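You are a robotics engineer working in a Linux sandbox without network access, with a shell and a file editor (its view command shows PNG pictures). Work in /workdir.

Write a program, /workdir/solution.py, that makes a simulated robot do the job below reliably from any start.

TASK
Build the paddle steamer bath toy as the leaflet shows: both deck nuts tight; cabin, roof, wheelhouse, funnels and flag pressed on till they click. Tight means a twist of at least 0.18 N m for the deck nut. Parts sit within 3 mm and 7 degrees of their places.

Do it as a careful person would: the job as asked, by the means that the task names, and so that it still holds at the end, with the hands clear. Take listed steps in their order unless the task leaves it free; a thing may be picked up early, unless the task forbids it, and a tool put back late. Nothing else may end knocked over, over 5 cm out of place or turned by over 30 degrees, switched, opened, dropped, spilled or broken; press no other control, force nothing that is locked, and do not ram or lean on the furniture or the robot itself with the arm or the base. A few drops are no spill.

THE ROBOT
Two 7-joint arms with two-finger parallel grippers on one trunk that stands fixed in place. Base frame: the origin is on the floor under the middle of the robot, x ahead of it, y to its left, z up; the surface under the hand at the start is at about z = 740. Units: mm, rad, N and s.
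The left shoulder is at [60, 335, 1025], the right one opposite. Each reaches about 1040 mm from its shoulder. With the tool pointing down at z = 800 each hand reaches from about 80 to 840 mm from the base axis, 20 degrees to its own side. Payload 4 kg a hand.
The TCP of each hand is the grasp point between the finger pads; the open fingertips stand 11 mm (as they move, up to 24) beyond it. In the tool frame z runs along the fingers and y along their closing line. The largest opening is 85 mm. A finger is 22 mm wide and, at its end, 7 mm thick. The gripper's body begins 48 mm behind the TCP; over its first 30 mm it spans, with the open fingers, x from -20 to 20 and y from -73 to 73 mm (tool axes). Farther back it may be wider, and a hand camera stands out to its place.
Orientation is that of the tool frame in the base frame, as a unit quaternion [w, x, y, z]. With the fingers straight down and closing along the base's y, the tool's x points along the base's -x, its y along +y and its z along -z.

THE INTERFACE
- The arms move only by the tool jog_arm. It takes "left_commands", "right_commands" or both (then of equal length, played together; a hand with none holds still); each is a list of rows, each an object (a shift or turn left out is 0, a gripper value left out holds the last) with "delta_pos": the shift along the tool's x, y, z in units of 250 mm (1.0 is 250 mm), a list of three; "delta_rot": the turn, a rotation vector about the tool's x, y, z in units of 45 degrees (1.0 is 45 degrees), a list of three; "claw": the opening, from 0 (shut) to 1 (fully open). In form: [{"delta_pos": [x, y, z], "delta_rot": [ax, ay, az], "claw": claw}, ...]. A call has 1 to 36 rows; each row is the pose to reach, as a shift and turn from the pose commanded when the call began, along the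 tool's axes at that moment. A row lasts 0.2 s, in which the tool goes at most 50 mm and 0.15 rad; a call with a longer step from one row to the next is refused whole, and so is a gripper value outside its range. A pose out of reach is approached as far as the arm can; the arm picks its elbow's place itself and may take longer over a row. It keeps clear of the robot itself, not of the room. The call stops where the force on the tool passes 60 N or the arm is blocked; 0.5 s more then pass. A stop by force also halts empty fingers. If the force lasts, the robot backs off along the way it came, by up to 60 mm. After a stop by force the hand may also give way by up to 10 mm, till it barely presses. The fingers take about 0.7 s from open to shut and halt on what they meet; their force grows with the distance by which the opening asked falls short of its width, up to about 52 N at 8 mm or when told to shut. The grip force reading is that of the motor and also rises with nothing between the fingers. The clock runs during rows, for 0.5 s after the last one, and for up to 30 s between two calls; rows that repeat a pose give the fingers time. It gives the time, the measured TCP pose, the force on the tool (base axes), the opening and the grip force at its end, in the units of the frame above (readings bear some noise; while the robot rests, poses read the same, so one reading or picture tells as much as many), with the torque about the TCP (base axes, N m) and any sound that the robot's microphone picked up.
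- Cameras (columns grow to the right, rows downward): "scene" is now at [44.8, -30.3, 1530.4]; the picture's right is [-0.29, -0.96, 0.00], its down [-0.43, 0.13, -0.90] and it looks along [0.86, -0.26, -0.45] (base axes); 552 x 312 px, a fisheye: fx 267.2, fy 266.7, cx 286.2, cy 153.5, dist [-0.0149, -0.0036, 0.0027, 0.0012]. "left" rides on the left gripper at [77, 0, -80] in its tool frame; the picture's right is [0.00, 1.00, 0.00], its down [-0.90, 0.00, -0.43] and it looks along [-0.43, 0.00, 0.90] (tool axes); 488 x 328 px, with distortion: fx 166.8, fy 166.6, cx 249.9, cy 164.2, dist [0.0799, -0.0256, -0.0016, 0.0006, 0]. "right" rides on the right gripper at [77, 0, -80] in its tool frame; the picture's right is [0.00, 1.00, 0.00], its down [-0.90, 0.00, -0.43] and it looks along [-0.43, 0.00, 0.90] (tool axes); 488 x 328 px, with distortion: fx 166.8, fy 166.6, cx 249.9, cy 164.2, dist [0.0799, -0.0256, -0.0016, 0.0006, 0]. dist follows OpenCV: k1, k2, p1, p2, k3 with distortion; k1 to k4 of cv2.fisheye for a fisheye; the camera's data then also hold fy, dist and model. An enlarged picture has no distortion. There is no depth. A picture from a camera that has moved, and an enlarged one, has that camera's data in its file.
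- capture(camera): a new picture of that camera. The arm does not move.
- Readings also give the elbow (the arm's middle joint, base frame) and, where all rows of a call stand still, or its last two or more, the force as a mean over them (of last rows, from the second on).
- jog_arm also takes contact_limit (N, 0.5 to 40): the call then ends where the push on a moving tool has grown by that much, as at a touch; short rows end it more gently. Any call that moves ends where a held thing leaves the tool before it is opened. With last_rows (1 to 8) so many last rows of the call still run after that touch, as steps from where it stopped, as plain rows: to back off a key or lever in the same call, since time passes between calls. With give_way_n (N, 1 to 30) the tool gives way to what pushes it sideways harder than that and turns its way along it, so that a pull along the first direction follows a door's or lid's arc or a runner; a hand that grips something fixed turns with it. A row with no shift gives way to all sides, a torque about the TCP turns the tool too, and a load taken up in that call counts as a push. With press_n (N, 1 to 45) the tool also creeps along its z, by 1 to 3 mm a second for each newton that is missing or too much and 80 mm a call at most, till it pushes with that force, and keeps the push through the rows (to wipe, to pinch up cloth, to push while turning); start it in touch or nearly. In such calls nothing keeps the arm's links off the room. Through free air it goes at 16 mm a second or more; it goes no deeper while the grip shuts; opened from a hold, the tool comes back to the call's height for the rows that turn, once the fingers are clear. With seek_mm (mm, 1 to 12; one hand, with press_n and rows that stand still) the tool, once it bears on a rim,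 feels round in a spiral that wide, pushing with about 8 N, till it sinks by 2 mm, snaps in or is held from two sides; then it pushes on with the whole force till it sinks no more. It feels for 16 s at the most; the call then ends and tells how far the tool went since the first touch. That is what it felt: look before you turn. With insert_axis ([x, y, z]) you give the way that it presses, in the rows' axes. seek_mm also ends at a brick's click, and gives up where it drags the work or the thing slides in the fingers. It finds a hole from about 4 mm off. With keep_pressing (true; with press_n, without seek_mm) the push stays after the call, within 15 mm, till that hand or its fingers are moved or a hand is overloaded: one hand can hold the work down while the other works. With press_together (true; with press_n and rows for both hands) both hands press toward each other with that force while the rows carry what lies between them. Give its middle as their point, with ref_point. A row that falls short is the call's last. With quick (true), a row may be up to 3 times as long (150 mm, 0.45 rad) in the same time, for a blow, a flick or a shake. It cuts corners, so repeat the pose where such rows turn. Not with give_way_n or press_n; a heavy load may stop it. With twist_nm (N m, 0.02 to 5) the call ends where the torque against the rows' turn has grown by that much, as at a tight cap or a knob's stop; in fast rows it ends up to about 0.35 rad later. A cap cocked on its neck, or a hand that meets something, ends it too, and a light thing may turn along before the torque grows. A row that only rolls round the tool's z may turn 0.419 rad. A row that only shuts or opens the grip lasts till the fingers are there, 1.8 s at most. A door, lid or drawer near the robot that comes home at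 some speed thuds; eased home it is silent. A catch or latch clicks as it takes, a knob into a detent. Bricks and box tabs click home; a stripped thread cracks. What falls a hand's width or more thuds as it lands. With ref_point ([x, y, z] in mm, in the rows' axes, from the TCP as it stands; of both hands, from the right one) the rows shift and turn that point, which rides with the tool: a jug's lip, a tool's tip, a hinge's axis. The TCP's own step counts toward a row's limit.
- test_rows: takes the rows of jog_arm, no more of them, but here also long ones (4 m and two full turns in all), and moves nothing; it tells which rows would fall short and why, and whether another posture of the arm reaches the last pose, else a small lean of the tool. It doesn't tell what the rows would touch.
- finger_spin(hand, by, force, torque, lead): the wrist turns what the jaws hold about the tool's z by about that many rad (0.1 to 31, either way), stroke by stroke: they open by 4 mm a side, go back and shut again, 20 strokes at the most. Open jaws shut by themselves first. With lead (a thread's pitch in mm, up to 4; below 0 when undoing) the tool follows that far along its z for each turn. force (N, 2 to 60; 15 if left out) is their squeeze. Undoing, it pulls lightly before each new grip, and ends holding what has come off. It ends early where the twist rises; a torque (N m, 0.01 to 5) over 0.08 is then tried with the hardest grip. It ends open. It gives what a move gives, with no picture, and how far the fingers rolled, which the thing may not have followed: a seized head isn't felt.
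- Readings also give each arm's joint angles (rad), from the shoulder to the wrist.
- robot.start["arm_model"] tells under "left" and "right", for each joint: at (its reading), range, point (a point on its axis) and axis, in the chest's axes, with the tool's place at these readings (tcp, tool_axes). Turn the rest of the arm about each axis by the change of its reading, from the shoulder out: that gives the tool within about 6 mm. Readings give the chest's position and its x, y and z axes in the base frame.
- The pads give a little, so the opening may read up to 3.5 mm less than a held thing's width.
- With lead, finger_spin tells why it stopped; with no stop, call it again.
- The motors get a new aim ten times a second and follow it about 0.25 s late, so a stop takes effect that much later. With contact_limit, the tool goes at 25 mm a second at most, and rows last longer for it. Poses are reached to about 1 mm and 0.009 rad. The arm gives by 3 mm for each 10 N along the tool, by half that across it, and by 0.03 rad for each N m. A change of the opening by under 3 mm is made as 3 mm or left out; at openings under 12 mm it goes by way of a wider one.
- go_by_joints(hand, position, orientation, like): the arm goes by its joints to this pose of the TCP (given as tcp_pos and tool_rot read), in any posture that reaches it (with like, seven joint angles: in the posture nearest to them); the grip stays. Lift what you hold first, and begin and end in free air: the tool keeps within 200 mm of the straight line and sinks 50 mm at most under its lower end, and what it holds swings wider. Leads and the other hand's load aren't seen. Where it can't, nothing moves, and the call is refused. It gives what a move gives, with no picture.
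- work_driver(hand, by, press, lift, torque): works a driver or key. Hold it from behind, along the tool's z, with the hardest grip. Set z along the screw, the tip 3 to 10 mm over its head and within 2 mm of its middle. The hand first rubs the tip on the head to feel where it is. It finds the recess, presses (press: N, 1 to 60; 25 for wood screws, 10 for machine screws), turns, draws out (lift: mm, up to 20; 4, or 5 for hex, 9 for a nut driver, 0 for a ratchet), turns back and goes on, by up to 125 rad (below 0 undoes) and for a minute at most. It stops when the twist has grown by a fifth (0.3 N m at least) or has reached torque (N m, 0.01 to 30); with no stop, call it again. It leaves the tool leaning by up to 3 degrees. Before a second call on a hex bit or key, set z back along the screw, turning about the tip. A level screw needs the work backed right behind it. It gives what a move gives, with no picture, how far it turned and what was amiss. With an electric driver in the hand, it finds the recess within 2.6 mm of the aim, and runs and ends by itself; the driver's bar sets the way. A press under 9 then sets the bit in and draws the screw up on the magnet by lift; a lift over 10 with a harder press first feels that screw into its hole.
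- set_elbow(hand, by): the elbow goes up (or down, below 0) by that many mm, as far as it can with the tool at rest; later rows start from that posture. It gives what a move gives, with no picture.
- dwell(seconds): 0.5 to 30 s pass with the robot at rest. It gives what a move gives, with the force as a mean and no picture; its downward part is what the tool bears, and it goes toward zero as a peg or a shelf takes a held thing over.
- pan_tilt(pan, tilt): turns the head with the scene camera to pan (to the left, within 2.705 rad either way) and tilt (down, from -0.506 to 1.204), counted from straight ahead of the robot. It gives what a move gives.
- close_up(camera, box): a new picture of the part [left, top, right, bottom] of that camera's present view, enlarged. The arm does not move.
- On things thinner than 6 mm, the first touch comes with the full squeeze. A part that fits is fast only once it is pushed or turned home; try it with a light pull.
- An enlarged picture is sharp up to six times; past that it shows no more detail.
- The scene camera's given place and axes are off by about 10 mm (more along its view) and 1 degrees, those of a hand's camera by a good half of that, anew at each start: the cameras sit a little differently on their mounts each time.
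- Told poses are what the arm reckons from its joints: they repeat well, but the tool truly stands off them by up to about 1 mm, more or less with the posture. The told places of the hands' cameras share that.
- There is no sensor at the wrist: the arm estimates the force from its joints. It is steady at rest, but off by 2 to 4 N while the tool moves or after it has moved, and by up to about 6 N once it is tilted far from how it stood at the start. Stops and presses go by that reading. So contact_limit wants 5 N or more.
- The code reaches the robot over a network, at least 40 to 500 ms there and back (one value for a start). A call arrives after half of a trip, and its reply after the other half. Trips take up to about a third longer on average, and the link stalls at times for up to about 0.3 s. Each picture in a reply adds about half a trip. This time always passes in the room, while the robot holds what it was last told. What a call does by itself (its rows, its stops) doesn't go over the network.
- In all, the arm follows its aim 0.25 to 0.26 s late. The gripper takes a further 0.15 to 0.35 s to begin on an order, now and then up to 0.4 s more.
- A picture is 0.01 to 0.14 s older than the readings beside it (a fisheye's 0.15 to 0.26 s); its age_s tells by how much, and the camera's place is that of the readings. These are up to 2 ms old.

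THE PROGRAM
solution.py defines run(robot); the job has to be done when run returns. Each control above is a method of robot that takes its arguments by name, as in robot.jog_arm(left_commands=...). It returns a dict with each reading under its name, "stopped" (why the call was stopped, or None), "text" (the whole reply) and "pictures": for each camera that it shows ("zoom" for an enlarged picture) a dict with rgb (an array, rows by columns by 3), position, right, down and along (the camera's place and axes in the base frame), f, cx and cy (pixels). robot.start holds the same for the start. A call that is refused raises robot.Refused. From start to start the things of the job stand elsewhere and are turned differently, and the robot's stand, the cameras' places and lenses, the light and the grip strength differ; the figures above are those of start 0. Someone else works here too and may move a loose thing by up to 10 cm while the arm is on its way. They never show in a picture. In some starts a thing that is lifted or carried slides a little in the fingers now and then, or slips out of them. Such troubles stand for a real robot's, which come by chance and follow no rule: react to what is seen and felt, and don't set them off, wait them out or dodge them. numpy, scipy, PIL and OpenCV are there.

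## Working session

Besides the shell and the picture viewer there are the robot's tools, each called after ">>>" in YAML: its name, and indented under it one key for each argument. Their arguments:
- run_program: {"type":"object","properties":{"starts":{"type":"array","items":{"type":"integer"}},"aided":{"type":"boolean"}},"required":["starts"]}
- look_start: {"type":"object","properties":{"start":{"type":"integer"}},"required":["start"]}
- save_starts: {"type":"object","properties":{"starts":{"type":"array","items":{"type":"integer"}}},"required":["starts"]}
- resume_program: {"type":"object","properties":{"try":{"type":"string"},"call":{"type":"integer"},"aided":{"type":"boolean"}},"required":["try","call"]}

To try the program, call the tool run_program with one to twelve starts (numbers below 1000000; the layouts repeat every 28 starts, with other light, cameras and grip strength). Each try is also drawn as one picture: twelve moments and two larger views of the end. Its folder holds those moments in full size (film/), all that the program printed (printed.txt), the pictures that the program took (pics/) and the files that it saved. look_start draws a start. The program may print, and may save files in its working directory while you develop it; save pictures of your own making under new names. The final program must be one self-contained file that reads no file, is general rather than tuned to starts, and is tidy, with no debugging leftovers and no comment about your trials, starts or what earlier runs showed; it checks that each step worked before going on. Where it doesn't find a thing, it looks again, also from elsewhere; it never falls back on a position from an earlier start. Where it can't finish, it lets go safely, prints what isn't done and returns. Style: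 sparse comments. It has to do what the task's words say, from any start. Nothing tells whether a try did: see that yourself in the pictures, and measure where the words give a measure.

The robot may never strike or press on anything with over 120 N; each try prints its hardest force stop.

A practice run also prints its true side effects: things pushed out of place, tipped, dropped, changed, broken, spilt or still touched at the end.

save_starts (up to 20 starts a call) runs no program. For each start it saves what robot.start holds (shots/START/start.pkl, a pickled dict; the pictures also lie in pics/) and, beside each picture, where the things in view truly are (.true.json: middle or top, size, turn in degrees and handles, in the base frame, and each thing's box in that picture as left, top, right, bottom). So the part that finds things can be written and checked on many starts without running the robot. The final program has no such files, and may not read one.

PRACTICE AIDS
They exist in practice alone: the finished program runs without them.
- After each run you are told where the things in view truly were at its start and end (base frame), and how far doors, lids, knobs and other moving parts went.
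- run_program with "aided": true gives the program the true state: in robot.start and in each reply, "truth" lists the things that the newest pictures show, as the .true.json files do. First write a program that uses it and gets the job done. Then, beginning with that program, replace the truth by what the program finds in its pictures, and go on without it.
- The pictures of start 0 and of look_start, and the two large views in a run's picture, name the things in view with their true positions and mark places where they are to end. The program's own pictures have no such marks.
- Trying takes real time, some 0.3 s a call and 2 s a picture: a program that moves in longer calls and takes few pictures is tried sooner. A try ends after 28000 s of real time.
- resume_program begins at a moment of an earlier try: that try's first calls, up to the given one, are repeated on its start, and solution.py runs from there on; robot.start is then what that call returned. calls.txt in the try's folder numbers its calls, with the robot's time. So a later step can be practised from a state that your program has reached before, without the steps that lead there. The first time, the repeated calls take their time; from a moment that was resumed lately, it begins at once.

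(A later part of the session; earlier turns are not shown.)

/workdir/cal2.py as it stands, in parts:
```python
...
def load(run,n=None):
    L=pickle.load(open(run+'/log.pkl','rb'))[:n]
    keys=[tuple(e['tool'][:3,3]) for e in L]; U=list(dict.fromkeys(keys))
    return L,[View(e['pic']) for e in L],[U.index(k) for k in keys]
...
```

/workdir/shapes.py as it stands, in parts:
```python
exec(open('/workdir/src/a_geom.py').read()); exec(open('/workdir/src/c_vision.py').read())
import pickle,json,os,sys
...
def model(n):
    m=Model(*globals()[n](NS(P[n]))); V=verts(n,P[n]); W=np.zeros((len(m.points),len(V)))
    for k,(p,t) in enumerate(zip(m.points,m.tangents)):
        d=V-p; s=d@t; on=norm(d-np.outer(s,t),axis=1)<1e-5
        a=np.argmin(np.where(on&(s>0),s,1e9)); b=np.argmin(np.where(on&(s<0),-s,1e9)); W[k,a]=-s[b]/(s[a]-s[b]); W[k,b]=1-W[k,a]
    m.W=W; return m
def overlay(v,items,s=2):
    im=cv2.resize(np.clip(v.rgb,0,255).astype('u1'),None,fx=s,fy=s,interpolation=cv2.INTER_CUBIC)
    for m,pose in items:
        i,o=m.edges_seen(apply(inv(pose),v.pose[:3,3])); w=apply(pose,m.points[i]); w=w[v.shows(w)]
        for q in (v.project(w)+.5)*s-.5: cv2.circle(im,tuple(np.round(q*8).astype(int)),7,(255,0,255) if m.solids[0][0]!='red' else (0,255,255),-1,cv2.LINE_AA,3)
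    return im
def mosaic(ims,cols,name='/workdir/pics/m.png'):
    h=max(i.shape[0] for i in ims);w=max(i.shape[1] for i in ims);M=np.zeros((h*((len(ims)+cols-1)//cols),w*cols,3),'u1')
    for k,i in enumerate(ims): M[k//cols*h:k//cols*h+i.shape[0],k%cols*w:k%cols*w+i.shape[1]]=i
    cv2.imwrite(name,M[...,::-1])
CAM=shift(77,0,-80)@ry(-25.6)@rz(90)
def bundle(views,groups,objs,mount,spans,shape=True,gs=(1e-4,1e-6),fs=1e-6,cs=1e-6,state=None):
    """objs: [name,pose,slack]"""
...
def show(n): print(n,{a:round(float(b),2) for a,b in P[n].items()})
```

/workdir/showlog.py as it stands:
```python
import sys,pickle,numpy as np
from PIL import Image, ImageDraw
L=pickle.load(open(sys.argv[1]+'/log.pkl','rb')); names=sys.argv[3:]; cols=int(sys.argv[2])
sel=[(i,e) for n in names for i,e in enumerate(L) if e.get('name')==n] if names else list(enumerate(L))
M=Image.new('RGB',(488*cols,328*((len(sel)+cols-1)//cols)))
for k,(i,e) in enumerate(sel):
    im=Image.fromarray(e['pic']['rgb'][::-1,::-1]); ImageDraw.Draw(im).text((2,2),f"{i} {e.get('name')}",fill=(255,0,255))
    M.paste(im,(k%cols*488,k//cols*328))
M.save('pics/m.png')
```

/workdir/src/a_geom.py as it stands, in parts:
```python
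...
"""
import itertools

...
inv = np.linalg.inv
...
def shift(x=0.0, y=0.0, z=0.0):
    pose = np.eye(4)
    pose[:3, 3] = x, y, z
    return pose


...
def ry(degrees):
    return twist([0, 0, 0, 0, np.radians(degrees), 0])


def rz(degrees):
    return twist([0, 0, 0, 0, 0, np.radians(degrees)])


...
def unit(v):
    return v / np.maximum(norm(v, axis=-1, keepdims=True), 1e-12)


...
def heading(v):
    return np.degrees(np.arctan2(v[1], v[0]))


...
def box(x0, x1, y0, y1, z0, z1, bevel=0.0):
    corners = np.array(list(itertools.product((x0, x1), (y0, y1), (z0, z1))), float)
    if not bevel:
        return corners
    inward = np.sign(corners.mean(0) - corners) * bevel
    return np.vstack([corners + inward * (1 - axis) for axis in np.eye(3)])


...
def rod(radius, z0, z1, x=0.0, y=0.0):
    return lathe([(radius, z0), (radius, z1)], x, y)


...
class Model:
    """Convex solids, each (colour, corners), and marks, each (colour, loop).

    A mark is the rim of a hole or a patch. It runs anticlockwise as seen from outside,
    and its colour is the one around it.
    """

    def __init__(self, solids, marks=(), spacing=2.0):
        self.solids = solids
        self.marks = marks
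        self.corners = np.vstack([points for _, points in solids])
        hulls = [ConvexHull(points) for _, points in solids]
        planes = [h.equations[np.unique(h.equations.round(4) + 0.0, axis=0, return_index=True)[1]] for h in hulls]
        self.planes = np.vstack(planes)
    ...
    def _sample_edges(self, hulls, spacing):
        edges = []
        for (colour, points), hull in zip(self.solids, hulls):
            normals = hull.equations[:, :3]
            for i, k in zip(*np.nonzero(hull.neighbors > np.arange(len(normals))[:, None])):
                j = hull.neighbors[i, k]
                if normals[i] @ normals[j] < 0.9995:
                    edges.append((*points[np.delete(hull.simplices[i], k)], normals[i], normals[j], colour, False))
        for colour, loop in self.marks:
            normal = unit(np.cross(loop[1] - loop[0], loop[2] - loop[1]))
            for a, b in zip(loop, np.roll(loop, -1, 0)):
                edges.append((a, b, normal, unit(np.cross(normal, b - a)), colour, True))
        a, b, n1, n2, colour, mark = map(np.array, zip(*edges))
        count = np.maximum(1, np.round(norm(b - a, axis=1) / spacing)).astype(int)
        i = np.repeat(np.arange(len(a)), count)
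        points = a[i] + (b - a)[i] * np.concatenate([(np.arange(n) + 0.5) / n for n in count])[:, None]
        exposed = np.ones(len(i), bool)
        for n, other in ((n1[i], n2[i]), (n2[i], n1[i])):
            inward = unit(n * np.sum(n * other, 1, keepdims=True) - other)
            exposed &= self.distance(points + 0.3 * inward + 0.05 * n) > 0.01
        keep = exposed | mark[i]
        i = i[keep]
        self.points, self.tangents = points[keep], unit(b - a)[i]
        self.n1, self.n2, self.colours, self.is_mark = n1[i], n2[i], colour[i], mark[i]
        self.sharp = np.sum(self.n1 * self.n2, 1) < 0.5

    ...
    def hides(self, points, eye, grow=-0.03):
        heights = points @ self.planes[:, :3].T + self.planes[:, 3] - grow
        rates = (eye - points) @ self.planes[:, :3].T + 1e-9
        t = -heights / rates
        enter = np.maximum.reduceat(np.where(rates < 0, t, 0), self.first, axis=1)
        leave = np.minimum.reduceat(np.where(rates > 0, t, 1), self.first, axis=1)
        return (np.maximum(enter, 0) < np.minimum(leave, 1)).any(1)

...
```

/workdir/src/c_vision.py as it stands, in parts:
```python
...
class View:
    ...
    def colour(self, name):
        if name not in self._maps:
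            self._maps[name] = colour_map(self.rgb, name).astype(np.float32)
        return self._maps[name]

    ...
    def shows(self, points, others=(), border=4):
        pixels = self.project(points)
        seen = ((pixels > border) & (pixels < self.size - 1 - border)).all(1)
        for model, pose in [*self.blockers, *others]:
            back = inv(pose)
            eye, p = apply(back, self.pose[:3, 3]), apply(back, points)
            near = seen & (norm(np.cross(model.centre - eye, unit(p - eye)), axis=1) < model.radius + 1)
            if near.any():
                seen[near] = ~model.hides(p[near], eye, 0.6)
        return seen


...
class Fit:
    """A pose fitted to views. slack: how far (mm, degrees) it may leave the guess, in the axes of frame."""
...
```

View /workdir/pics/m.png

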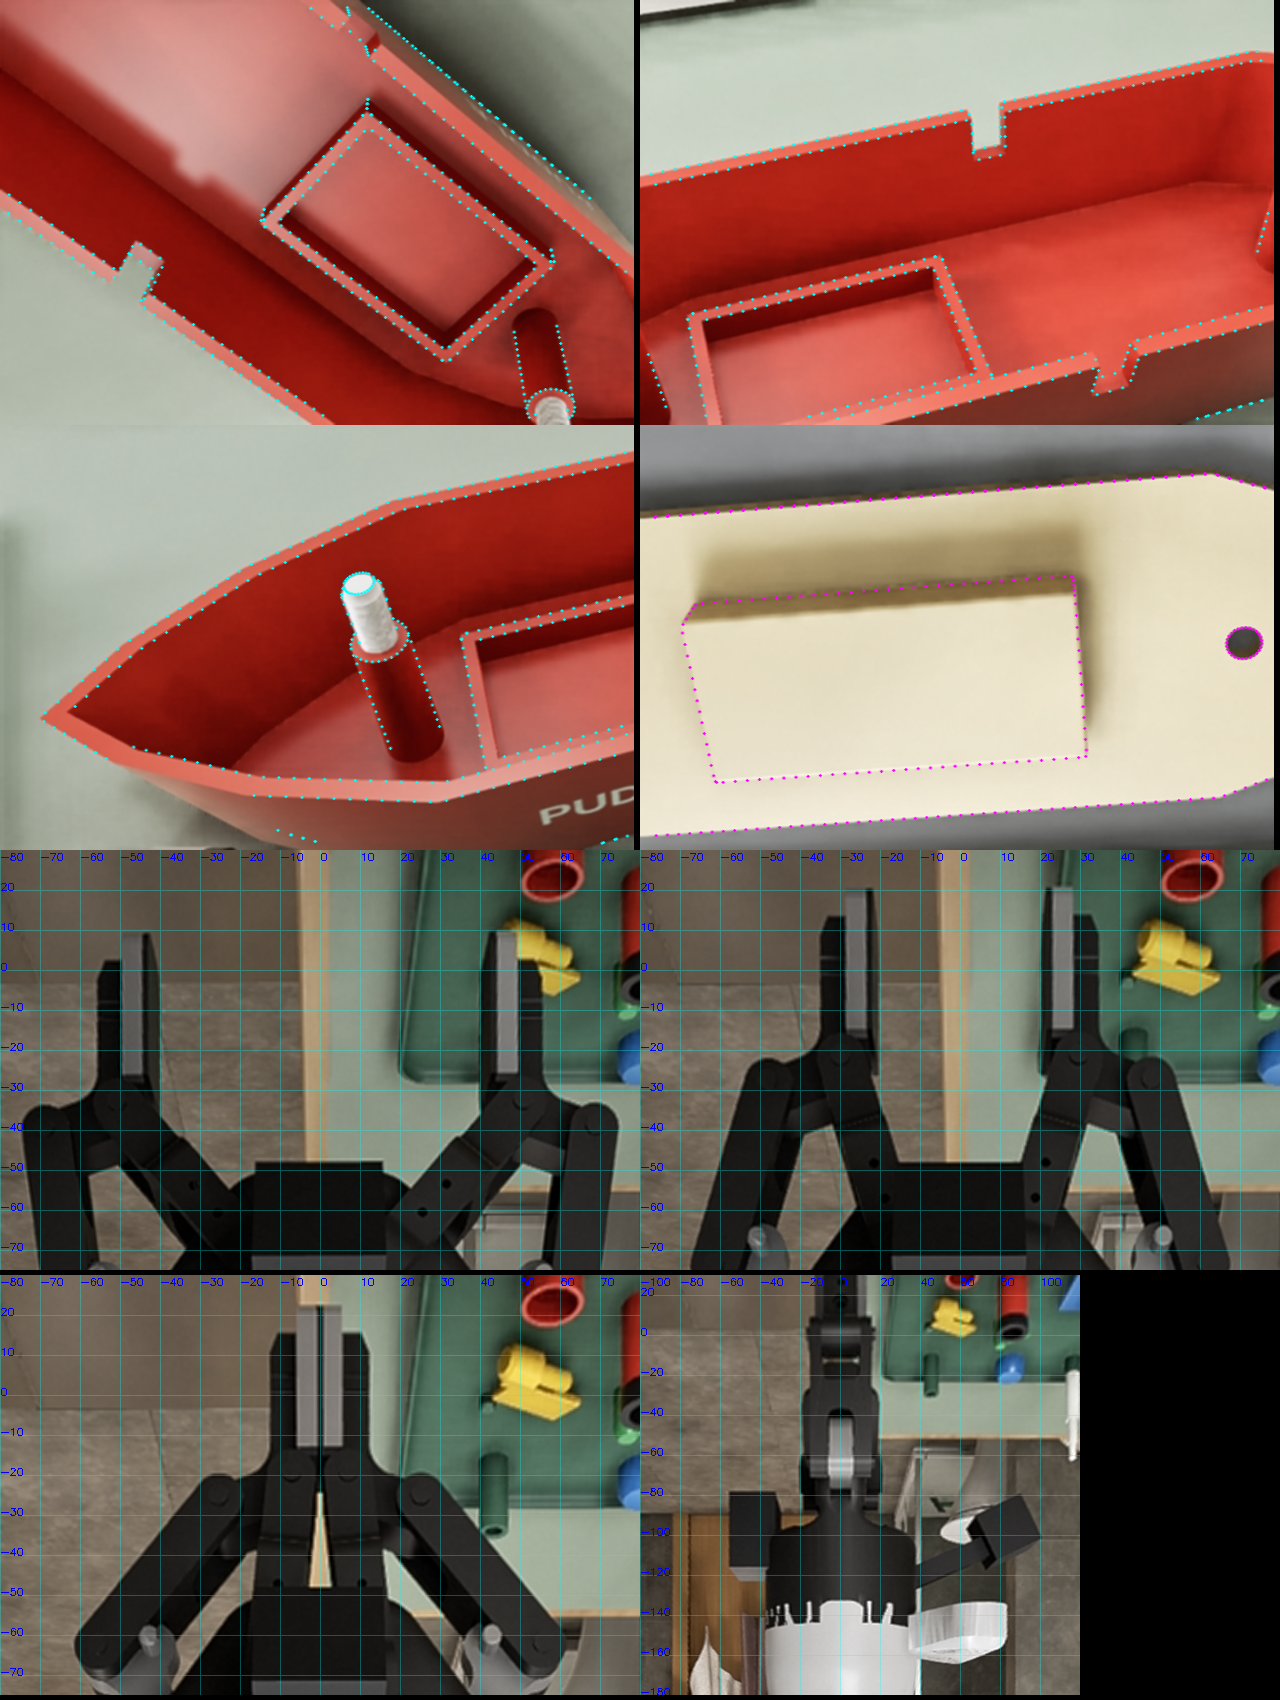

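```bash
cd /workdir
cat >> src/a_geom.py <<'E'


def tip(opening):
    """How far the fingertips stand beyond the TCP."""
    return np.sqrt(57 ** 2 - (opening / 2 - 6) ** 2) - 33


@functools.lru_cache(None)
def gripper(opening):
    y, z = opening / 2, tip(opening)
    finger = [box(-11, 11, y, y + 7, z - 37.5, z), box(-9, 9, y + 1, y + 13.5, z - 42, z - 6),
              box(-14, 14, y + 1, y + 32, z - 62, z - 42),
              np.vstack([box(-14, 14, y + 18, y + 32, z - 55, z - 43), box(-14, 14, 48 + y / 5, 64 + y / 5, -85, -62)]),
              np.vstack([box(-20, 20, y + 1, y + 15, z - 48, z - 36), box(-20, 20, 5, 22, -80, -70)])]
    body = [np.vstack([box(-20, 20, -25, 25, -80, -62), box(-24, 24, -44, 44, -100, -82)]), rod(40, -140, -93),
            rod(47, -350, -138), box(-58, -33, -22, 22, -122, -77), box(35, 102, -17, 17, -120, -82),
            box(35, 88, -48, 48, -168, -133)]
    return Model([(None, p) for p in finger + [p * [1, -1, 1] for p in finger] + body], spacing=12)
E
python3 - <<'E'
s=open('/workdir/src/a_geom.py').read()
s=s.replace("import itertools","import functools\nimport itertools")
s=s.replace("        keep = exposed | mark[i]\n","        keep = (exposed | mark[i]) & colour[i].astype(bool)\n")
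s=s.replace("    and its colour is the one around it.\n","    and its colour is the one around it. A solid without a colour is not looked for in pictures.\n")
open('/workdir/src/a_geom.py','w').write(s)
s=open('/workdir/src/c_vision.py').read()
s=s.replace("                seen[near] = ~model.hides(p[near], eye, 0.6)","                seen[near] = ~model.hides(p[near], eye + 30 * unit(p[near] - eye), 0.6)")
open('/workdir/src/c_vision.py','w').write(s)
E
sed -i 's/colour\[i\].astype(bool)/np.array([c is not None for c in colour])[i]/' src/a_geom.py
cat > cal3.py <<'E'
from cal2 import *
L,views,groups=load('runs/006_start10')
for v in views: v.blockers=[(gripper(85),v.told@inv(CAM))]
F=[5,5,5,1e-4,1e-4,3]; R=[5,5,5,1e-4,1e-4,1e-4]; Z=[5,5,1e-4,1e-4,1e-4,3]
objs=[['roof',shift(705,-308,744)@rz(-90),0],['cabin',shift(788,-308,744)@rz(-90),0],['wh',shift(781,-395,744)@rz(147),0],['funnel',shift(635,-334,744),0],['nut',shift(576,-259,744),0],['nut',shift(665,-453,744),0],['basket',shift(591,-313,744),0],['mast',shift(725,-448,744),0],['flag',shift(650,-390,744),0]]
for o in objs:o[2]=[1e-4]*6
sel=[i for i,e in enumerate(L) if e['name'] in('roof','cabin')]
mount,st=bundle([views[i] for i in sel],[groups[i] for i in sel],objs,np.eye(4),[15,12,8,5,4],False)
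for o in objs:o[2]=[5,5,1e-4,1e-4,1e-4,3 if o[0] in('roof','cabin','wh','flag') else 1e-4]
mount,st=bundle(views,groups,objs,mount,[4,3,3,2,2,2,1.5],True,gs=(.5,.002))
best=None;m=model('rudder')
for yaw in range(140,165,5):
  for s in (90,-90):
    g=shift(596,-378,750)@rz(yaw)@ry(90)@rz(s)@shift(*-m.centre); f=Fit(m,g,[views[i] for i in(3,13,23,33)],[5,5,3,10,10,10],6)
    if best is None or f.support>best.support: best=f
print(best.support); objs.append(['rudder',best.pose,[1]*6])
m=model('funnel'); f=max((Fit(m,shift(640,-206,751)@rz(y)@ry(90)@shift(0,0,-22),[views[i] for i in(9,19,29,39)],[5,5,3,10,10,10],6) for y in (56,)),key=lambda f:f.support); print(f.support); objs.append(['funnel',f.pose,[1]*6])
mount,st=bundle(views,groups,objs,mount,[3,3,2,2,1.5,1.5,1,1,1,.7],True,gs=(.5,.002),state=st)
print(st['g']*[1,1,1,57,57,57])
for o in objs: print(o[0],o[1][:3,3],heading(o[1][:3,0]),o[1][2,:3]); show(o[0])
M={o[0]:model(o[0]) for o in objs}
mosaic([overlay(views[i],[(M[o[0]],o[1]) for o in objs],1.3) for i in (3,23,22,7,17,16,10,19,26)],3)
json.dump(P,open('shape.json','w')); pickle.dump((mount,st,objs),open('cal3.pkl','wb'))
E
time python3 cal3.py
```

```text
15 med 1.242 [3.85 0.9  1.05] [-0.84 -0.    0.52] 0.0 [-0.  0.]
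12 med 0.534 [3.63 1.41 1.15] [-0.79  0.03  0.5 ] 0.0 [-0.  0.]
8 med 0.449 [3.48 1.4  1.13] [-0.8   0.07  0.51] -0.0 [-0.  0.]
5 med 0.396 [3.49 1.48 1.06] [-0.79  0.08  0.5 ] 0.0 [0. 0.]
4 med 0.381 [3.52 1.5  1.03] [-0.79  0.07  0.5 ] 0.0 [0. 0.]
4 med 0.179 [3.4  1.45 1.88] [-0.76  0.09  0.42] -0.0 [-0. -0.]
3 med 0.108 [3.26 1.64 2.  ] [-0.73  0.12  0.32] -0.0 [-0. -0.]
3 med 0.101 [3.26 1.65 2.17] [-0.73  0.12  0.3 ] -0.0 [-0. -0.]
2 med 0.092 [3.33 1.77 2.13] [-0.71  0.11  0.32] -0.0 [-0. -0.]
2 med 0.087 [3.42 1.75 2.16] [-0.72  0.09  0.37] -0.0 [-0. -0.]
2 med 0.079 [3.47 1.73 2.12] [-0.72  0.08  0.38] -0.0 [-0. -0.]
1.5 med 0.074 [3.54 1.76 2.07] [-0.72  0.07  0.38] -0.0 [-0. -0.]
0.7559055
0.85642564
3 med 0.092 [3.56 1.6  1.89] [-0.74  0.06  0.42] -0.0 [-0. -0.]
3 med 0.089 [3.48 1.53 1.76] [-0.75  0.08  0.4 ] -0.0 [-0. -0.]
2 med 0.08 [3.46 1.52 1.7 ] [-0.76  0.08  0.38] 0.0 [-0. -0.]
2 med 0.079 [3.47 1.5  1.65] [-0.76  0.08  0.38] 0.0 [-0. -0.]
1.5 med 0.075 [3.51 1.54 1.63] [-0.75  0.08  0.38] 0.0 [-0. -0.]
1.5 med 0.074 [3.53 1.55 1.59] [-0.75  0.07  0.39] 0.0 [-0. -0.]
1 med 0.07 [3.57 1.62 1.6 ] [-0.74  0.07  0.39] 0.0 [-0. -0.]
1 med 0.069 [3.59 1.64 1.56] [-0.74  0.07  0.39] 0.0 [-0. -0.]
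1 med 0.069 [3.59 1.64 1.51] [-0.74  0.06  0.4 ] 0.0 [-0. -0.]
0.7 med 0.068 [3.63 1.65 1.49] [-0.73  0.06  0.4 ] 0.0 [-0. -0.]
[[-0.04  0.1  -0.01  0.04  0.03 -0.  ]
 [ 0.   -0.06 -0.2  -0.05 -0.04 -0.02]
 [ 0.   -0.06 -0.08  0.04  0.    0.02]
 [ 0.03  0.02  0.29 -0.03  0.01  0.  ]]
roof [ 705.05 -307.69  744.  ] -89.91996347690561 [-0.  0.  1.]
roof {'a': 49.97, 'b': 25.66, 't': 11.06, 'bev': 1.12, 'wx': -33.47, 'wa': 10.38, 'wb': 11.76, 'wz': 19.35, 'r': 7.44, 'c': 19.71, 'rt': 7.17, 'h': 20.68, 'f1': 1.6, 'f2': 33.66}
cabin [ 787.94 -307.63  744.  ] -89.87964446555135 [ 0. -0.  1.]
cabin {'a': 50.22, 'b': 26.21, 't': 29.93, 'bev': 1.45, 'la': 46.36, 'lb': 22.38, 'h': 36.06, 'hs': 22.1, 'hz': 18.1, 'hr': 5.05}
wh [ 781.14 -394.87  744.  ] 147.6289356982551 [0. 0. 1.]
wh {'a': 13.9, 'b': 15.94, 'h': 26.05, 'bev': 1.28, 'z0': 12.89, 'z1': 21.86, 'ws': 9.95, 'wf': 12.0}
funnel [ 634.8  -333.81  744.  ] -4.551137913292128e-08 [-0.  0.  1.]
funnel {'r': 11.45, 'z': 35.14, 'rb': 12.21, 'h': 44.1, 'ri': 8.44, 'r0': 8.34}
nut [ 575.6  -258.66  744.  ] -4.302766549892707e-10 [-0. -0.  1.]
nut {'r0': 13.48, 'r': 13.55, 'z': 12.22, 'rt': 10.91, 'h': 16.45}
nut [ 664.9  -452.92  744.  ] 1.1535543342102112e-08 [0. 0. 1.]
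nut {'r0': 13.48, 'r': 13.55, 'z': 12.22, 'rt': 10.91, 'h': 16.45}
basket [ 590.67 -312.83  744.  ] 1.0426775792224094e-09 [-0.  0.  1.]
basket {'r0': 11.21, 'r': 12.15, 'h': 14.12, 'ri': 10.16}
mast [ 725.06 -448.    744.  ] -1.674364961726534e-09 [0. 0. 1.]
mast {'r1': 6.32, 'z0': 15.38, 'z1': 60.27, 'r2': 4.13, 'z2': 82.65, 'r3': 3.1, 'z3': 97.95}
flag [ 639.84 -389.9   744.  ] 0.3245719749050996 [-0. -0.  1.]
flag {'r': 6.19, 'z': 19.11, 'rt': 4.16, 'h': 22.02, 't': 1.01, 'z0': 4.01, 'z1': 20.14, 'x': 25.78, 'zt': 12.22}
rudder [ 592.98 -364.35  751.33] -117.34151688658508 [-0.17  0.99 -0.  ]
rudder {'r': 7.29, 'z': 14.15, 'rt': 4.88, 'h': 16.15, 'pt': 2.93, 'p0': -18.01, 'p1': -16.68, 'pr': 4.1, 'x0': 9.55, 'x1': 29.9, 't': 1.77, 'z0': -33.76, 'z1': 2.01, 'ax': 16.0, 'a0': 0.54, 'a1': 7.01}
funnel [ 627.34 -223.95  751.32] 147.64812733989586 [-0.99  0.12 -0.  ]
funnel {'r': 11.45, 'z': 35.14, 'rb': 12.21, 'h': 44.1, 'ri': 8.44, 'r0': 8.34}
real	0m20.931s
user	0m31.660s
sys	0m0.341s
```

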